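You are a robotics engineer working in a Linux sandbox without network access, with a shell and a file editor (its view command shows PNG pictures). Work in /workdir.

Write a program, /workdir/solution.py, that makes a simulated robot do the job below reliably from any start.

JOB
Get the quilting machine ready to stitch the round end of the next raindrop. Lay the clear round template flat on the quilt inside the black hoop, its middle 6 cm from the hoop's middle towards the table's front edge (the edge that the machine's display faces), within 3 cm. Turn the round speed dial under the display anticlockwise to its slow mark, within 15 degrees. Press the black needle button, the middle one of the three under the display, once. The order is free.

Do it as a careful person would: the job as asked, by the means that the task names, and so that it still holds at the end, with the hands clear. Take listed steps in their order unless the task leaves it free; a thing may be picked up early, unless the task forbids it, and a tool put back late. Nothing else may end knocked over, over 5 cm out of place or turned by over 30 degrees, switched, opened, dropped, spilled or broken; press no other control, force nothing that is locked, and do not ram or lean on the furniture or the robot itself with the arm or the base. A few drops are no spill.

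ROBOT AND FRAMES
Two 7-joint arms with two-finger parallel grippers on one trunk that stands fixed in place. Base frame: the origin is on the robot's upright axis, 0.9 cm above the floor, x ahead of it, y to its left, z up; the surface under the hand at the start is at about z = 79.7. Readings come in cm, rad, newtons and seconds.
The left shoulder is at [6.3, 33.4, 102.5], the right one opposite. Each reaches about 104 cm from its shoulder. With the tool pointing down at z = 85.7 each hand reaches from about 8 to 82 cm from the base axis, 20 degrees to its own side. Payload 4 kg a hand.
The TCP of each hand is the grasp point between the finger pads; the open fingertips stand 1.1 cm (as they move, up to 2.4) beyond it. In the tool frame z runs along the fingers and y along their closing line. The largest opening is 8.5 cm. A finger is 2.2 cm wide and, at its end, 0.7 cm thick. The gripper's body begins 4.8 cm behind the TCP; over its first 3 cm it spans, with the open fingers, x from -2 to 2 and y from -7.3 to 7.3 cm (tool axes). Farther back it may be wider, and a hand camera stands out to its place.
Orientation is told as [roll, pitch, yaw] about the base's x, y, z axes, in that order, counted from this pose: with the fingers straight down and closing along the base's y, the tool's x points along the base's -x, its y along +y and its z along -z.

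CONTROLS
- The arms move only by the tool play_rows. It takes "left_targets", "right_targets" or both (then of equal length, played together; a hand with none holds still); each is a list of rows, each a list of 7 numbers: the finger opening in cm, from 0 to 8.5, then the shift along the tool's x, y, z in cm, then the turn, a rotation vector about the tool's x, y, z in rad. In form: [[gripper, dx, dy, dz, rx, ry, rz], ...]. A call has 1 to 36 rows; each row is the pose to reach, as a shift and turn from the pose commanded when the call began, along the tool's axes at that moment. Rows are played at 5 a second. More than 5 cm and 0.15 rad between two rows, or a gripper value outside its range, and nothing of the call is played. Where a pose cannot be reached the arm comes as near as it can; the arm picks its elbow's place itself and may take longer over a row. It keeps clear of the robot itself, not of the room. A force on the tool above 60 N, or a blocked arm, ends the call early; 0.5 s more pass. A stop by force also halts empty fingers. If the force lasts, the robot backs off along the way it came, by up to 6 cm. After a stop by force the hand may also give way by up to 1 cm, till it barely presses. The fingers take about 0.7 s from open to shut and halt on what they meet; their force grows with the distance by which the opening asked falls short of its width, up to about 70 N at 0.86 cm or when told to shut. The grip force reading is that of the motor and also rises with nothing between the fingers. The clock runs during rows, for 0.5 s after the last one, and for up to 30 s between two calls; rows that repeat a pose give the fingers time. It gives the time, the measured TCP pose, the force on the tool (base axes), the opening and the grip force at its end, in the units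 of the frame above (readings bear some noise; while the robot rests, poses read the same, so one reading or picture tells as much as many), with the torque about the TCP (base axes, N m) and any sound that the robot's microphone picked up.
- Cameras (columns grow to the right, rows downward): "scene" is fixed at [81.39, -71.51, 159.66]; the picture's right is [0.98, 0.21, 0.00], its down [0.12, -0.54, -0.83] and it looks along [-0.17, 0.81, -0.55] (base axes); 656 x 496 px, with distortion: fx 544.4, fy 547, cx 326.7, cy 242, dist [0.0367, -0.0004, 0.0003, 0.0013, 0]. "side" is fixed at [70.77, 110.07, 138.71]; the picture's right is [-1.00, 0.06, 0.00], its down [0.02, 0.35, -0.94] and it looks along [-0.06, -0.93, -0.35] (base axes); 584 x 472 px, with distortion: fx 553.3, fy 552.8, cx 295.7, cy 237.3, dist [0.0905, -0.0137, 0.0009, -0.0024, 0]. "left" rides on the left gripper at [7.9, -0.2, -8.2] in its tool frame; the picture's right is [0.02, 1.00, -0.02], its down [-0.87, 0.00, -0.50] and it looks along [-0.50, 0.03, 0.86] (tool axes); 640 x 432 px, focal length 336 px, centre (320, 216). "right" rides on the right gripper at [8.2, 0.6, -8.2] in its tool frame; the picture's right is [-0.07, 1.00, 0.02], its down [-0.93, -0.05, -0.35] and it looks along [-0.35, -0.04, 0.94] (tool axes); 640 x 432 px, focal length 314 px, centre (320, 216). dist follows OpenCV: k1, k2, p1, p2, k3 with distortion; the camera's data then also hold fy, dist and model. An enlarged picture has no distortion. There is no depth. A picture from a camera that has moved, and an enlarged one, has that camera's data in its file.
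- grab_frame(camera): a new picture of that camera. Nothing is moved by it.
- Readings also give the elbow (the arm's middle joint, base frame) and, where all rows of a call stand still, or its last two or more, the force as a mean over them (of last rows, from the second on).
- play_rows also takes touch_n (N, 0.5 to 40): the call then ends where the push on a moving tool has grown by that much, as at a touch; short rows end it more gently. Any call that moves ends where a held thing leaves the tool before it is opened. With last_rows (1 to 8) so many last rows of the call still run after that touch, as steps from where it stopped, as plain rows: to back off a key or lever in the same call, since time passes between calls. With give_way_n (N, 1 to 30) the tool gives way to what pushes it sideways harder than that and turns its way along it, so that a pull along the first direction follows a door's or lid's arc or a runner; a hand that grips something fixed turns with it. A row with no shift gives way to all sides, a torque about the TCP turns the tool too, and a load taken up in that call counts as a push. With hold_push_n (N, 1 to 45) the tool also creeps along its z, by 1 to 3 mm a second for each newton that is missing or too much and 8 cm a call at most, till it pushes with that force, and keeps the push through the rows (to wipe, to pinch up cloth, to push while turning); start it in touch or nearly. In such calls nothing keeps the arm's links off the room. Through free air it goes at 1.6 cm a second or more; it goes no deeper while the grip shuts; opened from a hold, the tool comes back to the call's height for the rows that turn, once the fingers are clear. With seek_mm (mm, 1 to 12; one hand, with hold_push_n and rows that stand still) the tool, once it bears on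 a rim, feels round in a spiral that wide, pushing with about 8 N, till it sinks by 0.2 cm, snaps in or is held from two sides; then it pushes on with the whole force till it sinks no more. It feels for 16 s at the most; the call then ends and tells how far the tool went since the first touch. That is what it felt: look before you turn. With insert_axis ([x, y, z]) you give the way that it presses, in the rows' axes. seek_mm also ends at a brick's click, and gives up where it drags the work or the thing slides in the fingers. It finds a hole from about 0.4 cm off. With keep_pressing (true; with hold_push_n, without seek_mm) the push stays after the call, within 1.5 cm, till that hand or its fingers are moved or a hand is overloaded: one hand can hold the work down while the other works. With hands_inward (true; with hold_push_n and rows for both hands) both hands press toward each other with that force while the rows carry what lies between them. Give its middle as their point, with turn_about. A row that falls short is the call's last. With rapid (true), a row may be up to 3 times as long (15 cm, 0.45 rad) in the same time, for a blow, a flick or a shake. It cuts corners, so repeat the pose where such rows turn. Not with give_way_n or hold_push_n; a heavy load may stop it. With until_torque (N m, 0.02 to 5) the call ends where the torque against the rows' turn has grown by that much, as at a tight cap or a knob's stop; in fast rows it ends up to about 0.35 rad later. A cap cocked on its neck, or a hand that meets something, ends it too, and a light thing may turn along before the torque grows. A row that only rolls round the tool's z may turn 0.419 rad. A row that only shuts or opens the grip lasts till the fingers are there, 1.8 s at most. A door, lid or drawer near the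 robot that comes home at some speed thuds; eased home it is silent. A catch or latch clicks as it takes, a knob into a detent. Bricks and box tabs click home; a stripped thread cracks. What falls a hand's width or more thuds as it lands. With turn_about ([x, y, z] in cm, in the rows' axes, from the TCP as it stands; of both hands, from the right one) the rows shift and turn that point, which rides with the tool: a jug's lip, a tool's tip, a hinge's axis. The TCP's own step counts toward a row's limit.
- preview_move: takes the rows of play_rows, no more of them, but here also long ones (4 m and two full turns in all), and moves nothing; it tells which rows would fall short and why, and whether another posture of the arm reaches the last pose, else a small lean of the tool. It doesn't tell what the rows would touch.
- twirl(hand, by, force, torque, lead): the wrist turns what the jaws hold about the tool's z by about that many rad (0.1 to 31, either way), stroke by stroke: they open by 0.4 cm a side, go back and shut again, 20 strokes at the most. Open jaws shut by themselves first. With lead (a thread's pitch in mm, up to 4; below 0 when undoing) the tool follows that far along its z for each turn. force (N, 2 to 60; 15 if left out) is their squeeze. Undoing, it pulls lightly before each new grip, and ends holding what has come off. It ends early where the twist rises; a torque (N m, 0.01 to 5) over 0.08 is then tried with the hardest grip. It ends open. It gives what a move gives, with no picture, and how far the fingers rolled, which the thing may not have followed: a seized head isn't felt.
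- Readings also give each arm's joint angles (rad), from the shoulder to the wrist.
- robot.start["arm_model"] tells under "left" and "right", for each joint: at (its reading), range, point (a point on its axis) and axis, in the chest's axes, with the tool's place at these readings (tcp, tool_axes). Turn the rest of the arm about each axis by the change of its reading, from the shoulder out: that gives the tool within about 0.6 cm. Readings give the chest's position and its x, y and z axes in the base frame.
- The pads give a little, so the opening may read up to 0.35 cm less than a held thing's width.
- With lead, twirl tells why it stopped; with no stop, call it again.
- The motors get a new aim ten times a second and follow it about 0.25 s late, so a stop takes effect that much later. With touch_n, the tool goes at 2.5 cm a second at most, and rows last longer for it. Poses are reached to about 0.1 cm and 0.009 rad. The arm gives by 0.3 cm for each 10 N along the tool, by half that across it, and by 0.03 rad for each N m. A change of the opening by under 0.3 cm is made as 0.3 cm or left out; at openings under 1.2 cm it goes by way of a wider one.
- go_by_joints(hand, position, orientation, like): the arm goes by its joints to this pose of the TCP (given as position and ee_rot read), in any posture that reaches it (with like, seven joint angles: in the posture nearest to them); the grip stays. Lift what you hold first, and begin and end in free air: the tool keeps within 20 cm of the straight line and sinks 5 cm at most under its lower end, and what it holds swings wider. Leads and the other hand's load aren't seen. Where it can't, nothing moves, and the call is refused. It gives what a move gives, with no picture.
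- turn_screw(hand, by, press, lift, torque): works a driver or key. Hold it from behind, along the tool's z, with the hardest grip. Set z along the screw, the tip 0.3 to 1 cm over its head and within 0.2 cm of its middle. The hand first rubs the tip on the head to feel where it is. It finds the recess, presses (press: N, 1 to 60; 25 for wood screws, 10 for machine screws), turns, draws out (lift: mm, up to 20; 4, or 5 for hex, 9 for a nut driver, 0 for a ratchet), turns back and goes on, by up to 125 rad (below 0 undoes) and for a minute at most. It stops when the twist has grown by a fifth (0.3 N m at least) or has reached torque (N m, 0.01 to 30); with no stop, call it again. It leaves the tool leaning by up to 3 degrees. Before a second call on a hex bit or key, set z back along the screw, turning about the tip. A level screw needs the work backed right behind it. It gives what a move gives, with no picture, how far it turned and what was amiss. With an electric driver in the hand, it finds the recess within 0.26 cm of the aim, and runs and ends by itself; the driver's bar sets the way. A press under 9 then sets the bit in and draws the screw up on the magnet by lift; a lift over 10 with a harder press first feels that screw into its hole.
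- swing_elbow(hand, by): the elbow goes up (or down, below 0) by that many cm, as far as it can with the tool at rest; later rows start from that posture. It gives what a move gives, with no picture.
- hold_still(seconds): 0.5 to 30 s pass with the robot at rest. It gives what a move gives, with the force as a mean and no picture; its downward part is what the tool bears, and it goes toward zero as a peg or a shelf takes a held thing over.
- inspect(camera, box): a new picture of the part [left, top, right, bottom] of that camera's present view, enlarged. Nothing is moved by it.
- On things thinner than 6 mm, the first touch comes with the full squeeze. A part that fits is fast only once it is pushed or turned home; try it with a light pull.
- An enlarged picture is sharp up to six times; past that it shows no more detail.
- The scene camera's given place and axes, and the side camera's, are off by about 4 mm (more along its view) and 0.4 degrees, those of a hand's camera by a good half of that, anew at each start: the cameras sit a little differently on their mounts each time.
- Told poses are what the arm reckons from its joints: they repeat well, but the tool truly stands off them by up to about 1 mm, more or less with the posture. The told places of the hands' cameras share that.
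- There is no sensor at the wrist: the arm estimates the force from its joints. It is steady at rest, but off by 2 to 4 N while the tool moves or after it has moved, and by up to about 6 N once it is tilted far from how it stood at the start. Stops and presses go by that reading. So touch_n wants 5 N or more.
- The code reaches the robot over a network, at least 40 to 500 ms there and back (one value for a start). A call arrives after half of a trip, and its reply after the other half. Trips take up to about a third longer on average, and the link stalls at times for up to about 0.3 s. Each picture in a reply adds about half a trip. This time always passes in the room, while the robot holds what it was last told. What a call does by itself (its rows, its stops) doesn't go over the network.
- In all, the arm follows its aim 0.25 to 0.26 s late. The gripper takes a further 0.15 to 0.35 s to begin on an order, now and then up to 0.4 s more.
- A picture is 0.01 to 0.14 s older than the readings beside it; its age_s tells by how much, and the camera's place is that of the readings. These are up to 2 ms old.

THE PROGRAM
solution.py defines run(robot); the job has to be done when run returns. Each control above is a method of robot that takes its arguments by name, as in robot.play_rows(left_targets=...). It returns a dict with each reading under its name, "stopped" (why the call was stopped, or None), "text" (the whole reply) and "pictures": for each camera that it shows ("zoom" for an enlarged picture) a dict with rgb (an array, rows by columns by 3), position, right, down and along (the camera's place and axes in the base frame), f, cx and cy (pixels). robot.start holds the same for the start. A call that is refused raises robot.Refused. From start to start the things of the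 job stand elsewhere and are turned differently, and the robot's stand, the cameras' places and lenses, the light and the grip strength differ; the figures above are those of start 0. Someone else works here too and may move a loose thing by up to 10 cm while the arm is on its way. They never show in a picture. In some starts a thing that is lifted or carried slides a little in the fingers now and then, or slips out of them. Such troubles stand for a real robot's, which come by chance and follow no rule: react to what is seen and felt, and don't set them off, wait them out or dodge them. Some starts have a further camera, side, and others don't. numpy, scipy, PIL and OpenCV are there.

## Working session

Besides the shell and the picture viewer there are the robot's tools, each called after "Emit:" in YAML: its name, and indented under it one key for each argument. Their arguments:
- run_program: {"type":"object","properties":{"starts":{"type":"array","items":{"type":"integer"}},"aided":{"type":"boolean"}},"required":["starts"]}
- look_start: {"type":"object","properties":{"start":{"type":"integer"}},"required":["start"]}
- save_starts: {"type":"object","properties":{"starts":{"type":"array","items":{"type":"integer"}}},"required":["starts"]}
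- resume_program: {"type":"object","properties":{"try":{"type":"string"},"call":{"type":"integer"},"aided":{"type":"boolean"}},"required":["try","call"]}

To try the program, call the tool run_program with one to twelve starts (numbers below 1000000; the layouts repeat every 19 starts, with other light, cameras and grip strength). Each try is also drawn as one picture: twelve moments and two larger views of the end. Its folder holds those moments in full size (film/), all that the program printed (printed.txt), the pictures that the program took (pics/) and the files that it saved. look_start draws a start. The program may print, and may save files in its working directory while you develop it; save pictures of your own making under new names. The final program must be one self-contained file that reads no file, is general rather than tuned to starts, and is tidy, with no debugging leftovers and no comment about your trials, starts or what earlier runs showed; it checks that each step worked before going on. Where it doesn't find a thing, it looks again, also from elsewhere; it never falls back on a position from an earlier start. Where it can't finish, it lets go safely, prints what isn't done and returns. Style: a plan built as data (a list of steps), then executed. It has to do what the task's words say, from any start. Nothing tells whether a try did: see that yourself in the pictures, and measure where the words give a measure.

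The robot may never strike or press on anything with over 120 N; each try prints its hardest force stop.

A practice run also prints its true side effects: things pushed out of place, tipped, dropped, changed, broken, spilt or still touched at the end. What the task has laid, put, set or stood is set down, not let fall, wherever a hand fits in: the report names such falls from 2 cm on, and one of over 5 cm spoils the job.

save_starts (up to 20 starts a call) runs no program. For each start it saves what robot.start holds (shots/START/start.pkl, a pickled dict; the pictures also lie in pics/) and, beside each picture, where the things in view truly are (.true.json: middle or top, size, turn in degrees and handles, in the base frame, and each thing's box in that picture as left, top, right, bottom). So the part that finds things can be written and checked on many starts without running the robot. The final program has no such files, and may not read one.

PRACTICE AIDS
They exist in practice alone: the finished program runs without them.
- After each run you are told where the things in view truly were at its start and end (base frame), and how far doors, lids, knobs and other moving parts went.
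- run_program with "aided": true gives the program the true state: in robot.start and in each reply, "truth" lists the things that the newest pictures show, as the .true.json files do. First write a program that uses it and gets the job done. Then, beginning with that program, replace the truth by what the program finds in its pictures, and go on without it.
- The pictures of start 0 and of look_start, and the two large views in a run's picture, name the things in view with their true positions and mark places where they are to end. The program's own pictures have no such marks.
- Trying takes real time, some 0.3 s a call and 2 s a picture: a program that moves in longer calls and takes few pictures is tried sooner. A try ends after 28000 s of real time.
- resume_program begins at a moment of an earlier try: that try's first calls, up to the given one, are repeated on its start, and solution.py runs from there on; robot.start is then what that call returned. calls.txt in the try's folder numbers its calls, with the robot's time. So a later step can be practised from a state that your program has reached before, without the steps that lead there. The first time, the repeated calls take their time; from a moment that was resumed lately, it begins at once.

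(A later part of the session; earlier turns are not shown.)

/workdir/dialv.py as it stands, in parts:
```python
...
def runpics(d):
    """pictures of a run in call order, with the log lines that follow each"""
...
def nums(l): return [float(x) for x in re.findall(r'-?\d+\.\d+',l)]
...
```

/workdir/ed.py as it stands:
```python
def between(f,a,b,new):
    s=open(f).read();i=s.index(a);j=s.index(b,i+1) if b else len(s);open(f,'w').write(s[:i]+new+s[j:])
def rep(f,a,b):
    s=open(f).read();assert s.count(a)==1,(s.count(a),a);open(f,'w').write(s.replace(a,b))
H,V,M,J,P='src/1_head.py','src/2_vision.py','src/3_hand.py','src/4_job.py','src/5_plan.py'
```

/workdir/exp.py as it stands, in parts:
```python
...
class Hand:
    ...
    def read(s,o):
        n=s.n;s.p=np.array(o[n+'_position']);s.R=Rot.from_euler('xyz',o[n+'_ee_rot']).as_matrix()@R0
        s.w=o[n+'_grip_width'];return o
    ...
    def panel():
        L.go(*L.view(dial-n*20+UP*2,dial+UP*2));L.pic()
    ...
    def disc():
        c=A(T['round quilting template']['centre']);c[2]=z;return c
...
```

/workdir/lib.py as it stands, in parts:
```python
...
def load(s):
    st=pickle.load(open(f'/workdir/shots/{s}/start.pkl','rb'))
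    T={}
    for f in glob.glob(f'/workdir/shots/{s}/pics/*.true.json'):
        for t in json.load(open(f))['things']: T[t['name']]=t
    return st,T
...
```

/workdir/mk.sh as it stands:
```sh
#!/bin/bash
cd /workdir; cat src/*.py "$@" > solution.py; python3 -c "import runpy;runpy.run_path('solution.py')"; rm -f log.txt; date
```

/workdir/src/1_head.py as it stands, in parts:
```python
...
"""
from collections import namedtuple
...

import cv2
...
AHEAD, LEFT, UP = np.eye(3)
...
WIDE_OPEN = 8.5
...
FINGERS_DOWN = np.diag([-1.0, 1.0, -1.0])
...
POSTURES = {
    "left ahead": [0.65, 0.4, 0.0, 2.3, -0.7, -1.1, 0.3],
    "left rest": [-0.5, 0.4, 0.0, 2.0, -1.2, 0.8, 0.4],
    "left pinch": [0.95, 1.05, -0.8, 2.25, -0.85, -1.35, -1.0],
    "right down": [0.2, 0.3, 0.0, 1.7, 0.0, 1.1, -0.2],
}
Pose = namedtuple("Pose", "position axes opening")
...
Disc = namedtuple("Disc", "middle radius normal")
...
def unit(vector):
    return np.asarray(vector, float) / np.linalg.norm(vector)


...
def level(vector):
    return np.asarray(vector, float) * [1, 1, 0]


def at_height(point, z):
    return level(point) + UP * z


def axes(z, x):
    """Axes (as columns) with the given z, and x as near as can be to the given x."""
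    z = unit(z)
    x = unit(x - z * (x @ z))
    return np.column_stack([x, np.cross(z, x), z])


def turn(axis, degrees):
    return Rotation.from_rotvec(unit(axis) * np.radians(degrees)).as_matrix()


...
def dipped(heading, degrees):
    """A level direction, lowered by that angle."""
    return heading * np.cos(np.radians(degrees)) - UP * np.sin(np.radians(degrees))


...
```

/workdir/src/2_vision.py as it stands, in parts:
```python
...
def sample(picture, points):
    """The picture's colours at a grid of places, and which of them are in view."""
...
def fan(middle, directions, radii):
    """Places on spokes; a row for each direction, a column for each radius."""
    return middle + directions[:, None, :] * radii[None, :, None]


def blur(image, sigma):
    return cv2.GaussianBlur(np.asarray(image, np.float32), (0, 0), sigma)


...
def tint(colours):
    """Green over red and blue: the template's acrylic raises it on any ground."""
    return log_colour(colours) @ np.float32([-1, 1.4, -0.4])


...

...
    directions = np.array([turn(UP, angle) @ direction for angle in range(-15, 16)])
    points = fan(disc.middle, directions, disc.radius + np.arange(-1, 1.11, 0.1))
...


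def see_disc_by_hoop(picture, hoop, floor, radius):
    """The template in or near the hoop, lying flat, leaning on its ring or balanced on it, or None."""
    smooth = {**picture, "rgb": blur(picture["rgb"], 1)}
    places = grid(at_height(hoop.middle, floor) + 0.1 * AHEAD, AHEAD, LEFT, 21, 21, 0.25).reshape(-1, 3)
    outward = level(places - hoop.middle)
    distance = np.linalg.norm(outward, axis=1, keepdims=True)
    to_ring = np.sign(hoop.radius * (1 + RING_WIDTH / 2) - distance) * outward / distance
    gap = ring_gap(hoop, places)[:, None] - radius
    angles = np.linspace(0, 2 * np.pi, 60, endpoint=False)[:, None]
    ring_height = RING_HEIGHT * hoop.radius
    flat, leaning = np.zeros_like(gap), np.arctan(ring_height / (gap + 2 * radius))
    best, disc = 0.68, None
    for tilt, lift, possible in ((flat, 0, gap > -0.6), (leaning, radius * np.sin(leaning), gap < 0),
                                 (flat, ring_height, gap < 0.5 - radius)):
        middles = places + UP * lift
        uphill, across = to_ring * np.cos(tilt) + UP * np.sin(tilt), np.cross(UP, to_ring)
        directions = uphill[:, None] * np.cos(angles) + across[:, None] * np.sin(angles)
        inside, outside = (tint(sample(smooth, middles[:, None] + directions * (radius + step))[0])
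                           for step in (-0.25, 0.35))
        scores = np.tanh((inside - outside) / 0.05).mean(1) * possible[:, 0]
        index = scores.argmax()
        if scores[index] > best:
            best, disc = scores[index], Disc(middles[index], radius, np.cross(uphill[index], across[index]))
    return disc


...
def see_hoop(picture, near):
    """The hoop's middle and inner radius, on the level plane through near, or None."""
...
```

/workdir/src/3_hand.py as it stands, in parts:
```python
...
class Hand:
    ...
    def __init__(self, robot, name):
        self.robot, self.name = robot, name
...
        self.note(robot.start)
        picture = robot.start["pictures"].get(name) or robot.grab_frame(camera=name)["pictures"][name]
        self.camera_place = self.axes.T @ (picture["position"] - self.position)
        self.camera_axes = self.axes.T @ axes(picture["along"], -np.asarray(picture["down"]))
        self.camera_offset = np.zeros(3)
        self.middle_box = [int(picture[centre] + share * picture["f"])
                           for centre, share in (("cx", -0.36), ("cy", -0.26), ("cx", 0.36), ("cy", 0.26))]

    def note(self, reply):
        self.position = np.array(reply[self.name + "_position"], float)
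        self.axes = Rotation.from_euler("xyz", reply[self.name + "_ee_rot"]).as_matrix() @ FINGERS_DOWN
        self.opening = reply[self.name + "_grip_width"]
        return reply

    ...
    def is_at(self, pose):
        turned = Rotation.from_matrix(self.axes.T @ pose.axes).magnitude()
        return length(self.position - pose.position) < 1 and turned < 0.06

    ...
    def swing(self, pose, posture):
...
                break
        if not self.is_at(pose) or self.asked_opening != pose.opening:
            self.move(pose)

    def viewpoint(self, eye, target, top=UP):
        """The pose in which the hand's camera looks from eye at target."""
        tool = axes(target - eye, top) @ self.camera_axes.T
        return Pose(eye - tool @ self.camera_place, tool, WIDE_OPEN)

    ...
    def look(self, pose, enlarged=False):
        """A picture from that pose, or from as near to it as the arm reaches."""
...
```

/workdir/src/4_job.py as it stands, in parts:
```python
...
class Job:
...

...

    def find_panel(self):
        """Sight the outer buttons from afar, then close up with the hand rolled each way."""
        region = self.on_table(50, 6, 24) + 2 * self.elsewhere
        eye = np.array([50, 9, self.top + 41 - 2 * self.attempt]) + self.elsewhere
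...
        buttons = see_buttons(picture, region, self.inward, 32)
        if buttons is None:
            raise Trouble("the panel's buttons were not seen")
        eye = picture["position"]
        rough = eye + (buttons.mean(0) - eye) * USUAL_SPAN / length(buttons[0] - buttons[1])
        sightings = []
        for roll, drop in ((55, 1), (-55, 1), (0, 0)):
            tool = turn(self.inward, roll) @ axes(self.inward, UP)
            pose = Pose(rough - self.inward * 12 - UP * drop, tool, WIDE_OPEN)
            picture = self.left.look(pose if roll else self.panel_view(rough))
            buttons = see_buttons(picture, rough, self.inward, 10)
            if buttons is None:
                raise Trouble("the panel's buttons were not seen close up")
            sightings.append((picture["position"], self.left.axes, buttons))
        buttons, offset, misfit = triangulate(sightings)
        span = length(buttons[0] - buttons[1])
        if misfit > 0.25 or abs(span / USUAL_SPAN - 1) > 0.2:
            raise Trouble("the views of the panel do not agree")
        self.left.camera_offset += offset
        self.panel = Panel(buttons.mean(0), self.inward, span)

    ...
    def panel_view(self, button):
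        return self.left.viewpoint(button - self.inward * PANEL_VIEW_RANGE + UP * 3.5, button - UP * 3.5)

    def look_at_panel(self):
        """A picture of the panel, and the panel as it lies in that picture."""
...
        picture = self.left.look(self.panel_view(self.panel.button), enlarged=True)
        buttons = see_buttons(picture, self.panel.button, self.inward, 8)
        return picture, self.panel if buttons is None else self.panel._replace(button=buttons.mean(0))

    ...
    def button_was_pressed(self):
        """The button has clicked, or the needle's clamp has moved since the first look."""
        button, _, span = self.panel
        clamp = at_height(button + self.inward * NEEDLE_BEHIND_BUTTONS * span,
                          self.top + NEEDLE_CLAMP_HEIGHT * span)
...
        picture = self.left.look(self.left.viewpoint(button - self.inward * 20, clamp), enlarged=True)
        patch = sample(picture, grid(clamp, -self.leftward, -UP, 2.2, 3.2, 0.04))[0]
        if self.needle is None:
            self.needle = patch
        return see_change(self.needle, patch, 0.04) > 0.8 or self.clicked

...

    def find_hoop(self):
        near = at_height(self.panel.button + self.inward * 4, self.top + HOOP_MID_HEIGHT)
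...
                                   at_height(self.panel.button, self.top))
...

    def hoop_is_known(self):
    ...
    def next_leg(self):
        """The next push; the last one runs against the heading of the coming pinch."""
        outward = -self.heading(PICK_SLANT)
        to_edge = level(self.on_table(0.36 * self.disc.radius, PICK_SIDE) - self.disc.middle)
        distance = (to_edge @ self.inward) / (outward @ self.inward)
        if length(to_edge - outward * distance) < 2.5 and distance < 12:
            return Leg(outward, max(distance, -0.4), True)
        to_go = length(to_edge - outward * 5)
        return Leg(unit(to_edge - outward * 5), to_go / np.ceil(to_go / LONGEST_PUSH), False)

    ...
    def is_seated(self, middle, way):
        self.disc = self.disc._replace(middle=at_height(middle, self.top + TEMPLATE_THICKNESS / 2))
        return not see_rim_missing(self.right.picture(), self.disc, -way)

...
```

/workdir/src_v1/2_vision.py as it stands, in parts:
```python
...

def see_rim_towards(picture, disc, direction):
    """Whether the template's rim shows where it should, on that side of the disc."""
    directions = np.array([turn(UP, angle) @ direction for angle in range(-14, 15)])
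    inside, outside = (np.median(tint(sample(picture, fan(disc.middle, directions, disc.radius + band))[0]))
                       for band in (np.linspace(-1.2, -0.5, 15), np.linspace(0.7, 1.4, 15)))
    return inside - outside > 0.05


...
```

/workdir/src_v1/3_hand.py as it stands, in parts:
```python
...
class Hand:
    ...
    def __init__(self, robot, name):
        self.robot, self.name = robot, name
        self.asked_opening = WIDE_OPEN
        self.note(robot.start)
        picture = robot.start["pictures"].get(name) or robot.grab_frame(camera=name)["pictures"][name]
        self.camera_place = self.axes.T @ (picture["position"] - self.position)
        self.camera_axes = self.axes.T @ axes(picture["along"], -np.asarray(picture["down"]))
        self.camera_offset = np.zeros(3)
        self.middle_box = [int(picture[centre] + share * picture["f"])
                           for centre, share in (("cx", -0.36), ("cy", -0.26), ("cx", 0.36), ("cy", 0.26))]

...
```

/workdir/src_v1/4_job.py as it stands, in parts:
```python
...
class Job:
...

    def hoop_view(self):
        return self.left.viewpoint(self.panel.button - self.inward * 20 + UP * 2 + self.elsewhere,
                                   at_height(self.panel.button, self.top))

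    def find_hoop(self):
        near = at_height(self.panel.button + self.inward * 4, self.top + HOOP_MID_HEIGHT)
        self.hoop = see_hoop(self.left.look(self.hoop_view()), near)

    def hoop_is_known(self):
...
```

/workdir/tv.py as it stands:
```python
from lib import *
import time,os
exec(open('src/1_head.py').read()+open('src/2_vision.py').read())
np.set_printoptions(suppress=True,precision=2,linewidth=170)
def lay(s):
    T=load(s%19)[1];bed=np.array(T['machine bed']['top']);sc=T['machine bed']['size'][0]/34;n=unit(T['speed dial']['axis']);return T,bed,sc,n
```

Emit:
resume_program:
  try: "032_start94"
  call: 9

```text
start 94: the program ran to its end; ended at 148 s after 29 calls; force stops 0; side effects: none; picture: runs/033_start94/film.png
truly, at the start (base frame, cm): round quilting template middle [53.3, 11.1, 70.3], turned -118.0 degrees; machine bed top [91.5, 16.8, 70.0], turned -87.0 degrees; speed dial middle [84.9, 16.5, 90.7], turned to 70.0 degrees (shut 0.0, open 140.0); needle up and down button middle [85.6, 16.5, 95.8], slid to -0.0 (shut 0.0, open 0.2)
truly, at the end (base frame, cm): round quilting template middle [53.3, 11.1, 70.3], turned -118.0 degrees; machine bed top [91.5, 16.8, 70.0], turned -87.0 degrees; speed dial middle [84.9, 16.5, 90.7], turned to 70.0 degrees (shut 0.0, open 140.0); needle up and down button middle [85.6, 16.5, 95.8], slid to -0.0 (shut 0.0, open 0.2); start and stop button middle [85.4, 19.6, 95.8], slid to -0.0 (shut 0.0, open 0.2); machine lamp button middle [85.7, 13.4, 95.8], slid to -0.0 (shut 0.0, open 0.2); machine power switch middle [93.2, 20.2, 94.5], turned to 7.0 degrees (shut -7.0, open 7.0); thread tension dial middle [93.1, 13.3, 91.7], turned to 70.0 degrees (shut 0.0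, open 140.0); foot lifter lever middle [96.8, 20.8, 89.0], turned to -0.0 degrees (shut 0.0, open 50.0); quilting foot middle [91.4, 17.8, 74.1], slid to -0.0 (shut 0.0, open 0.8); needle bar middle [91.6, 16.8, 74.1], slid to -0.0 (shut 0.0, open 3.0); quilting hoop middle [89.9, 16.1, 72.1], turned -87.0 degrees
truly, parts that move: speed dial turns from 0 (shut) to 140 (open) degrees: 70 at the start, 70 to 70 on the way, 70 at the end; needle up and down button slides from 0 (shut) to 2 (open) mm: -0 at the start, -0 to -0 on the way, -0 at the end; start and stop button slides from 0 (shut) to 2 (open) mm: -0 at the start, -0 to -0 on the way, -0 at the end; machine lamp button slides from 0 (shut) to 2 (open) mm: -0 at the start, -0 to -0 on the way, -0 at the end; machine power switch turns from -7 (shut) to 7 (open) degrees: 7 at the start, 7 to 7 on the way, 7 at the end; thread tension dial turns from 0 (shut) to 140 (open) degrees: 70 at the start, 70 to 70 on the way, 70 at the end; foot lifter lever turns from 0 (shut) to 50 (open) degrees: -0 at the start, -0 to -0 on the way, -0 at the end; quilting foot slides from 0 (shut) to 8 (open) mm: -0 at the start, -0 to -0 on the way, -0 at the end
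#4 go_by_joints REFUSED it found no way there; nothing moved
#5 go_by_joints REFUSED it found no way there; nothing moved
#6 go_by_joints REFUSED it found no way there; nothing moved
#9 go_by_joints REFUSED it found no way there; nothing moved
#13 go_by_joints REFUSED it found no way there; nothing moved
#14 go_by_joints REFUSED it found no way there; nothing moved
solution.py:1119: UserWarning: Gimbal lock detected. Setting third angle to zero since it is not possible to uniquely determine all angles.
  def run(robot): _run(_Log(robot))
#20 go_by_joints REFUSED it found no way there; nothing moved
#26 go_by_joints REFUSED it found no way there; nothing moved
```

```bash
cd /workdir && d=$(ls -dt runs/* | head -1); echo $d; grep -E "^(OK|NO)" $d/log.txt
```

```text
runs/033_start94
NO (50, 9, 41) [ 59.   9. 104.] it found no way ther
NO (50, 3, 39) [ 59.   5. 103.] it found no way ther
NO (50, 14, 37) [ 60.  13. 101.] it found no way ther
OK (50, 9, 45) [ 59.   9. 108.] [ 0.8  0.6 -0.   2.2 -0.9 -1.4  0.3]
NO (50, 20, 41) [ 59.  18. 104.] it found no way ther
OK (54, 9, 41) [ 63.   9. 104.] [ 0.8  0.8  0.1  2.2 -0.8 -1.4  0.1]
NO (46, 9, 41) [ 56.   9. 105.] it found no way ther
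NO (50, 9, 35) [ 60.   9. 100.] it found no way ther
OK (60, 15, 30) [ 60.  15. 100.] [ 0.7  0.8  0.   2.4 -0.7 -1.6 -0. ]
OK (60, 25, 30) [ 60.  25. 100.] [ 0.5  0.8  0.2  2.5 -0.3 -1.7 -0.2]
NO (60, 33, 30) [ 60.  33. 100.] it found no way ther
OK (60, 25, 38) [ 60.  25. 108.] [ 0.3  0.5 -0.1  2.5 -0.3 -1.5  0.1]
OK (60, 25, 22) [60. 25. 92.] [ 0.5  1.1  0.2  2.5 -0.4 -1.9 -0.4]
NO (55, 25, 30) [ 55.  25. 100.] it found no way ther
OK (65, 25, 30) [ 65.  25. 100.] [ 0.4  0.8  0.2  2.4 -0.3 -1.6 -0.1]
```

```bash
cd /workdir && cat > /tmp/e.py <<'E'
from ed import *
between(M,'''        """Go to a pose in free air in the named''','''        if not self.is_at(pose) or self.asked_opening != pose.opening:
            self.move''','''        """Go to a pose in free air in the named posture, if need be by way of a roomier pose."""
        orientation = Rotation.from_matrix(pose.axes @ FINGERS_DOWN).as_euler("xyz").tolist()
        for detour in (0, 4, 8):
            position = pose.position + detour * (UP + AHEAD / 2)
            with suppress(self.robot.Refused):
                self.note(self.robot.go_by_joints(hand=self.name, position=position.tolist(),
                                                  orientation=orientation, like=POSTURES[posture]))
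                break
''')
rep(H,'''from collections import namedtuple
''','''from collections import namedtuple
from contextlib import suppress
''')
rep(J,'''        self.left.swing(self.left.viewpoint(eye, region), "left ahead")
        picture = self.left.picture()
''','''        self.face_machine()
        picture = self.left.look(self.left.viewpoint(eye, region))
''')
rep(J,'''    def find_panel(self):''','''    def face_machine(self):
        """Bring the left hand in front of the machine, in the posture that reaches all of its panel."""
        if self.left.posture != "left ahead":
            pose = Pose(np.array([60, 11, self.top + 37]), axes(dipped(self.inward, 3), UP), WIDE_OPEN)
            self.left.swing(pose, "left ahead")

    def find_panel(self):''')
rep(M,'''like=POSTURES[posture]))
''','''like=POSTURES[posture]))
                self.posture = posture
''')
rep(M,'''        self.asked_opening = WIDE_OPEN
''','''        self.asked_opening, self.posture = WIDE_OPEN, None
''')
rep(J,'''        picture = self.left.look(self.panel_view(self.panel.button), enlarged=True)
''','''        self.face_machine()
        picture = self.left.look(self.panel_view(self.panel.button), enlarged=True)
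''')
rep(J,'''        picture = self.left.look(self.left.viewpoint(button - self.inward * 20, clamp), enlarged=True)
''','''        self.face_machine()
        picture = self.left.look(self.left.viewpoint(button - self.inward * 20, clamp), enlarged=True)
''')
rep(J,'''        self.hoop = see_hoop(self.left.look(self.hoop_view()), near)
''','''        view = self.left.viewpoint(self.panel.button - self.inward * 20 + UP * 2 + self.elsewhere,
                                   at_height(self.panel.button, self.top))
        self.face_machine()
        self.hoop = see_hoop(self.left.look(view), near)
''')
between(J,'    def hoop_view','    def find_hoop','')
between(V,'def see_rim_towards','def see_disc_by_hoop','''def see_rim_missing(picture, disc, direction):
    """Whether the picture shows bare ground where the template's rim should be, on that side."""
    directions = np.array([turn(UP, angle) @ direction for angle in range(-15, 16)])
    points = fan(disc.middle, directions, disc.radius + np.arange(-1, 1.11, 0.1))
    colours = sample({**picture, "rgb": blur(picture["rgb"], 2)}, points)[0]
    washed_out = np.median(colours[..., 1]) > 240
    fall = tint(colours[:, :-8]) - tint(colours[:, 8:])
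    return not washed_out and np.median(fall, 0).max() < 0.052


''')
rep(J,'return see_rim_towards(','return not see_rim_missing(')
rep(J,'max(distance, 0), True','max(distance, -0.4), True')
E
python3 -c "exec(open('/tmp/e.py').read())"; ./mk.sh devlog.py; python3 - <<'E'
from dialv import *
import json
T={e['call']:e['truth'] for e in json.load(open('runs/032_start76/truths.json'))}
o=[]
for f,l,r in runpics('runs/032_start76'):
    if r and 'rim_tow' in r[0]:
        p=pic(f);c=np.array(nums(l)[:3]);d=unit(level(p['position']-c));o.append((r[0].split()[-1],bool(see_rim_missing(p,Disc(c,5.05,UP),d))))
print(o[:12])
E
```

```text
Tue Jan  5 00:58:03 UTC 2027
[('True', False), ('True', False), ('True', False), ('True', False), ('False', False), ('False', False), ('False', False), ('False', False), ('False', False), ('False', False), ('False', False), ('False', False)]
```

Emit:
run_program:
  starts: [76,94,96,97,98,99]
  aided: true

```text
start 76: the program ran to its end; ended at 223 s after 116 calls; force stops 0; side effects: none; picture: runs/034_start76/film.png
truly, at the start (base frame, cm): round quilting template middle [41.6, 7.5, 80.0], turned 164.0 degrees; machine bed top [93.6, 18.1, 79.7], turned -88.0 degrees; speed dial middle [86.0, 17.7, 103.4], turned to 70.0 degrees (shut 0.0, open 140.0); needle up and down button middle [86.7, 17.8, 109.2], slid to -0.0 (shut 0.0, open 0.2)
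truly, at the end (base frame, cm): round quilting template middle [85.5, 16.6, 80.4], turned 152.0 degrees; machine bed top [93.6, 18.1, 79.7], turned -88.0 degrees; speed dial middle [86.0, 17.7, 103.4], turned to 0.5 degrees (shut 0.0, open 140.0); needle up and down button middle [86.7, 17.8, 109.2], slid to -0.0 (shut 0.0, open 0.2); start and stop button middle [86.6, 21.4, 109.2], slid to -0.0 (shut 0.0, open 0.2); machine lamp button middle [86.9, 14.2, 109.2], slid to -0.0 (shut 0.0, open 0.2); machine power switch middle [95.5, 22.0, 107.7], turned to 7.0 degrees (shut -7.0, open 7.0); thread tension dial middle [95.3, 14.0, 104.6], turned to 70.0 degrees (shut 0.0, open 140.0); needle bar middle [93.7, 18.1, 87.7], slid to 3.38 (shut 0.0, open 3.4)
truly, parts that move: speed dial turns from 0 (shut) to 140 (open) degrees: 70 at the start, 0.5 to 70.1 on the way, 0.5 at the end; needle up and down button slides from 0 (shut) to 2 (open) mm: -0 at the start, -0 to -0 on the way, -0 at the end; machine lamp button slides from 0 (shut) to 2 (open) mm: -0 at the start, -0 to -0 on the way, -0 at the end; start and stop button slides from 0 (shut) to 2 (open) mm: -0 at the start, -0 to -0 on the way, -0 at the end; thread tension dial turns from 0 (shut) to 140 (open) degrees: 70 at the start, 70 to 70 on the way, 70 at the end; quilting foot slides from 0 (shut) to 10 (open) mm: -0 at the start, -0 to -0 on the way, -0 at the end; needle bar slides from 0 (shut) to 34 (open) mm: -0 at the start, -0 to 33.8 on the way, 33.8 at the end; handwheel turns from 0 (shut) to 360 (open) degrees: 0 at the start, 0 to 179.2 on the way, 179.2 at the end

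start 94: the program ran to its end; ended at 199 s after 102 calls; force stops 0; side effects: none; picture: runs/034_start94/film.png
truly, at the start (base frame, cm): round quilting template middle [53.3, 11.1, 70.3], turned -118.0 degrees; machine bed top [91.5, 16.8, 70.0], turned -87.0 degrees; speed dial middle [84.9, 16.5, 90.7], turned to 70.0 degrees (shut 0.0, open 140.0); needle up and down button middle [85.6, 16.5, 95.8], slid to -0.0 (shut 0.0, open 0.2)
truly, at the end (base frame, cm): round quilting template middle [84.7, 15.9, 70.7], turned -136.0 degrees; machine bed top [91.5, 16.8, 70.0], turned -87.0 degrees; speed dial middle [84.9, 16.5, 90.7], turned to 1.0 degrees (shut 0.0, open 140.0); needle up and down button middle [85.6, 16.5, 95.8], slid to -0.0 (shut 0.0, open 0.2); start and stop button middle [85.4, 19.6, 95.8], slid to -0.0 (shut 0.0, open 0.2); machine lamp button middle [85.7, 13.4, 95.8], slid to -0.0 (shut 0.0, open 0.2); machine power switch middle [93.2, 20.2, 94.5], turned to 7.0 degrees (shut -7.0, open 7.0); thread tension dial middle [93.1, 13.3, 91.7], turned to 70.0 degrees (shut 0.0, open 140.0); foot lifter lever middle [96.8, 20.8, 89.0], turned to -0.0 degrees (shut 0.0, open 50.0); needle bar middle [91.6, 16.8, 77.1], slid to 2.94 (shut 0.0, open 3.0); quilting foot middle [91.4, 17.8, 74.1], slid to -0.0 (shut 0.0, open 0.8); quilting hoop middle [89.8, 16.2, 72.1], turned -87.0 degrees
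truly, parts that move: speed dial turns from 0 (shut) to 140 (open) degrees: 70 at the start, 1 to 70 on the way, 1 at the end; needle up and down button slides from 0 (shut) to 2 (open) mm: -0 at the start, -0 to -0 on the way, -0 at the end; machine lamp button slides from 0 (shut) to 2 (open) mm: -0 at the start, -0 to -0 on the way, -0 at the end; start and stop button slides from 0 (shut) to 2 (open) mm: -0 at the start, -0 to -0 on the way, -0 at the end; thread tension dial turns from 0 (shut) to 140 (open) degrees: 70 at the start, 70 to 70 on the way, 70 at the end; machine power switch turns from -7 (shut) to 7 (open) degrees: 7 at the start, 7 to 7 on the way, 7 at the end; foot lifter lever turns from 0 (shut) to 50 (open) degrees: -0 at the start, -0 to -0 on the way, -0 at the end; handwheel turns from 0 (shut) to 360 (open) degrees: 0 at the start, 0 to 179.1 on the way, 179.1 at the end

start 96: the program ran to its end; ended at 186 s after 92 calls; force stops 0; side effects: none; picture: runs/034_start96/film.png
truly, at the start (base frame, cm): round quilting template middle [45.0, -5.8, 73.7], turned 142.0 degrees; machine bed top [93.2, 16.0, 73.4], turned -84.0 degrees; speed dial middle [86.3, 15.2, 95.2], turned to 70.0 degrees (shut 0.0, open 140.0); needle up and down button middle [86.9, 15.3, 100.5], slid to -0.0 (shut 0.0, open 0.2)
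truly, at the end (base frame, cm): round quilting template middle [85.3, 14.9, 74.0], turned 123.0 degrees; machine bed top [93.2, 16.0, 73.4], turned -84.0 degrees; speed dial middle [86.3, 15.2, 95.2], turned to 0.6 degrees (shut 0.0, open 140.0); needle up and down button middle [86.9, 15.3, 100.5], slid to -0.0 (shut 0.0, open 0.2); start and stop button middle [86.6, 18.6, 100.5], slid to -0.0 (shut 0.0, open 0.2); machine lamp button middle [87.3, 12.0, 100.5], slid to -0.0 (shut 0.0, open 0.2); thread tension dial middle [95.1, 12.4, 96.2], turned to 70.0 degrees (shut 0.0, open 140.0); needle bar middle [93.3, 16.0, 80.8], slid to 3.1 (shut 0.0, open 3.1)
truly, parts that move: speed dial turns from 0 (shut) to 140 (open) degrees: 70 at the start, 0.6 to 70 on the way, 0.6 at the end; needle up and down button slides from 0 (shut) to 2 (open) mm: -0 at the start, -0 to -0 on the way, -0 at the end; machine lamp button slides from 0 (shut) to 2 (open) mm: -0 at the start, -0 to -0 on the way, -0 at the end; start and stop button slides from 0 (shut) to 2 (open) mm: -0 at the start, -0 to -0 on the way, -0 at the end; thread tension dial turns from 0 (shut) to 140 (open) degrees: 70 at the start, 70 to 70 on the way, 70 at the end; quilting foot slides from 0 (shut) to 9 (open) mm: -0 at the start, -0 to -0 on the way, -0 at the end; needle bar slides from 0 (shut) to 31 (open) mm: -0 at the start, -0 to 31 on the way, 31 at the end; handwheel turns from 0 (shut) to 360 (open) degrees: 0 at the start, 0 to 179.2 on the way, 179.2 at the end

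start 97: the program ran to its end; ended at 198 s after 103 calls; force stops 0; side effects: none; picture: runs/034_start97/film.png
truly, at the start (base frame, cm): round quilting template middle [49.0, 4.7, 70.8], turned -8.0 degrees; machine bed top [85.0, 12.3, 70.5], turned -88.0 degrees; speed dial middle [78.3, 12.0, 91.5], turned to 70.0 degrees (shut 0.0, open 140.0); needle up and down button middle [79.0, 12.1, 96.7], slid to -0.0 (shut 0.0, open 0.2)
truly, at the end (base frame, cm): round quilting template middle [78.1, 10.6, 71.2], turned -31.0 degrees; machine bed top [85.0, 12.3, 70.5], turned -88.0 degrees; speed dial middle [78.3, 12.0, 91.5], turned to 0.1 degrees (shut 0.0, open 140.0); needle up and down button middle [79.0, 12.1, 96.7], slid to -0.0 (shut 0.0, open 0.2); start and stop button middle [78.9, 15.2, 96.7], slid to -0.0 (shut 0.0, open 0.2); machine lamp button middle [79.1, 8.9, 96.7], slid to -0.0 (shut 0.0, open 0.2); machine power switch middle [86.8, 15.7, 95.3], turned to 7.0 degrees (shut -7.0, open 7.0); foot lifter lever middle [90.4, 16.3, 89.7], turned to -0.0 degrees (shut 0.0, open 50.0); needle bar middle [85.1, 12.3, 77.7], slid to 2.98 (shut 0.0, open 3.0); quilting foot middle [84.9, 13.3, 74.6], slid to -0.0 (shut 0.0, open 0.8); quilting hoop middle [83.1, 11.8, 72.6], turned -88.0 degrees; practice quilt square middle [71.2, -46.3, 70.8], its own corners [[59.9, -37.1, 70.8], [61.9, -57.5, 70.8], [82.4, -55.5, 70.9], [80.4, -35.1, 70.8]], 100% lying open
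truly, parts that move: speed dial turns from 0 (shut) to 140 (open) degrees: 70 at the start, 0.1 to 70 on the way, 0.1 at the end; needle up and down button slides from 0 (shut) to 2 (open) mm: -0 at the start, -0 to -0 on the way, -0 at the end; machine lamp button slides from 0 (shut) to 2 (open) mm: -0 at the start, -0 to -0 on the way, -0 at the end; start and stop button slides from 0 (shut) to 2 (open) mm: -0 at the start, -0 to -0 on the way, -0 at the end; machine power switch turns from -7 (shut) to 7 (open) degrees: 7 at the start, 7 to 7 on the way, 7 at the end; foot lifter lever turns from 0 (shut) to 50 (open) degrees: -0 at the start, -0 to -0 on the way, -0 at the end; quilting foot slides from 0 (shut) to 8 (open) mm: -0 at the start, -0 to -0 on the way, -0 at the end; needle bar slides from 0 (shut) to 30 (open) mm: -0 at the start, -0 to 29.8 on the way, 29.8 at the end

start 98: the program ran to its end; ended at 202 s after 99 calls; force stops 0; side effects: none; picture: runs/034_start98/film.png
truly, at the start (base frame, cm): round quilting template middle [46.6, -0.8, 73.4], turned 147.0 degrees; machine bed top [92.0, 7.9, 73.1], turned -90.0 degrees; speed dial middle [85.0, 7.9, 94.9], turned to 70.0 degrees (shut 0.0, open 140.0); needle up and down button middle [85.7, 7.9, 100.2], slid to -0.0 (shut 0.0, open 0.2)
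truly, at the end (base frame, cm): round quilting template middle [84.2, 7.4, 73.8], turned 138.0 degrees; machine bed top [92.0, 7.9, 73.1], turned -90.0 degrees; speed dial middle [85.0, 7.9, 94.9], turned to 0.9 degrees (shut 0.0, open 140.0); needle up and down button middle [85.7, 7.9, 100.2], slid to -0.0 (shut 0.0, open 0.2); start and stop button middle [85.7, 11.2, 100.2], slid to -0.0 (shut 0.0, open 0.2); machine lamp button middle [85.7, 4.6, 100.2], slid to -0.0 (shut 0.0, open 0.2); machine power switch middle [93.9, 11.5, 98.8], turned to 7.0 degrees (shut -7.0, open 7.0)
truly, parts that move: speed dial turns from 0 (shut) to 140 (open) degrees: 70 at the start, 0.9 to 70 on the way, 0.9 at the end; needle up and down button slides from 0 (shut) to 2 (open) mm: -0 at the start, -0 to -0 on the way, -0 at the end; start and stop button slides from 0 (shut) to 2 (open) mm: -0 at the start, -0 to -0 on the way, -0 at the end; machine lamp button slides from 0 (shut) to 2 (open) mm: -0 at the start, -0 to -0 on the way, -0 at the end; machine power switch turns from -7 (shut) to 7 (open) degrees: 7 at the start, 7 to 7 on the way, 7 at the end; foot lifter lever turns from 0 (shut) to 50 (open) degrees: -0 at the start, -0 to -0 on the way, -0 at the end; quilting foot slides from 0 (shut) to 9 (open) mm: -0 at the start, -0 to -0 on the way, -0 at the end; needle bar slides from 0 (shut) to 31 (open) mm: -0 at the start, -0 to 30.9 on the way, 30.9 at the end

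start 99: the program ran to its end; ended at 213 s after 102 calls; force stops 0; side effects: none; picture: runs/034_start99/film.png
truly, at the start (base frame, cm): round quilting template middle [33.6, 7.9, 79.7], turned 107.0 degrees; machine bed top [85.6, 17.3, 79.4], turned -86.0 degrees; speed dial middle [78.1, 16.8, 102.8], turned to 70.0 degrees (shut 0.0, open 140.0); needle up and down button middle [78.9, 16.8, 108.6], slid to -0.0 (shut 0.0, open 0.2)
truly, at the end (base frame, cm): round quilting template middle [77.8, 16.4, 80.1], turned 83.0 degrees; machine bed top [85.6, 17.3, 79.4], turned -86.0 degrees; speed dial middle [78.1, 16.8, 102.8], turned to 0.1 degrees (shut 0.0, open 140.0); needle up and down button middle [78.9, 16.8, 108.6], slid to -0.0 (shut 0.0, open 0.2); start and stop button middle [78.6, 20.3, 108.6], slid to -0.0 (shut 0.0, open 0.2); machine lamp button middle [79.2, 13.3, 108.6], slid to -0.0 (shut 0.0, open 0.2); machine power switch middle [87.4, 21.3, 107.1], turned to 7.0 degrees (shut -7.0, open 7.0); thread tension dial middle [87.5, 13.4, 104.0], turned to 70.0 degrees (shut 0.0, open 140.0); foot lifter lever middle [91.4, 22.0, 100.8], turned to -0.0 degrees (shut 0.0, open 50.0); needle bar middle [85.7, 17.4, 87.4], slid to 3.33 (shut 0.0, open 3.3); quilting foot middle [85.5, 18.5, 84.0], slid to -0.0 (shut 0.0, open 0.9); quilting hoop middle [83.4, 16.8, 81.7], turned -85.0 degrees; practice quilt square middle [73.0, -48.7, 79.7], its own corners [[59.9, -38.9, 79.7], [63.1, -61.6, 79.7], [85.9, -58.4, 79.8], [82.7, -35.7, 79.7]], 100% lying open
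truly, parts that move: speed dial turns from 0 (shut) to 140 (open) degrees: 70 at the start, 0 to 70 on the way, 0.1 at the end; needle up and down button slides from 0 (shut) to 2 (open) mm: -0 at the start, -0 to -0 on the way, -0 at the end; machine lamp button slides from 0 (shut) to 2 (open) mm: -0 at the start, -0 to -0 on the way, -0 at the end; start and stop button slides from 0 (shut) to 2 (open) mm: -0 at the start, -0 to -0 on the way, -0 at the end; thread tension dial turns from 0 (shut) to 140 (open) degrees: 70 at the start, 70 to 70 on the way, 70 at the end; machine power switch turns from -7 (shut) to 7 (open) degrees: 7 at the start, 7 to 7 on the way, 7 at the end; foot lifter lever turns from 0 (shut) to 50 (open) degrees: -0 at the start, -0 to -0 on the way, -0 at the end; handwheel turns from 0 (shut) to 360 (open) degrees: 0 at the start, 0 to 179.2 on the way, 179.2 at the end
```

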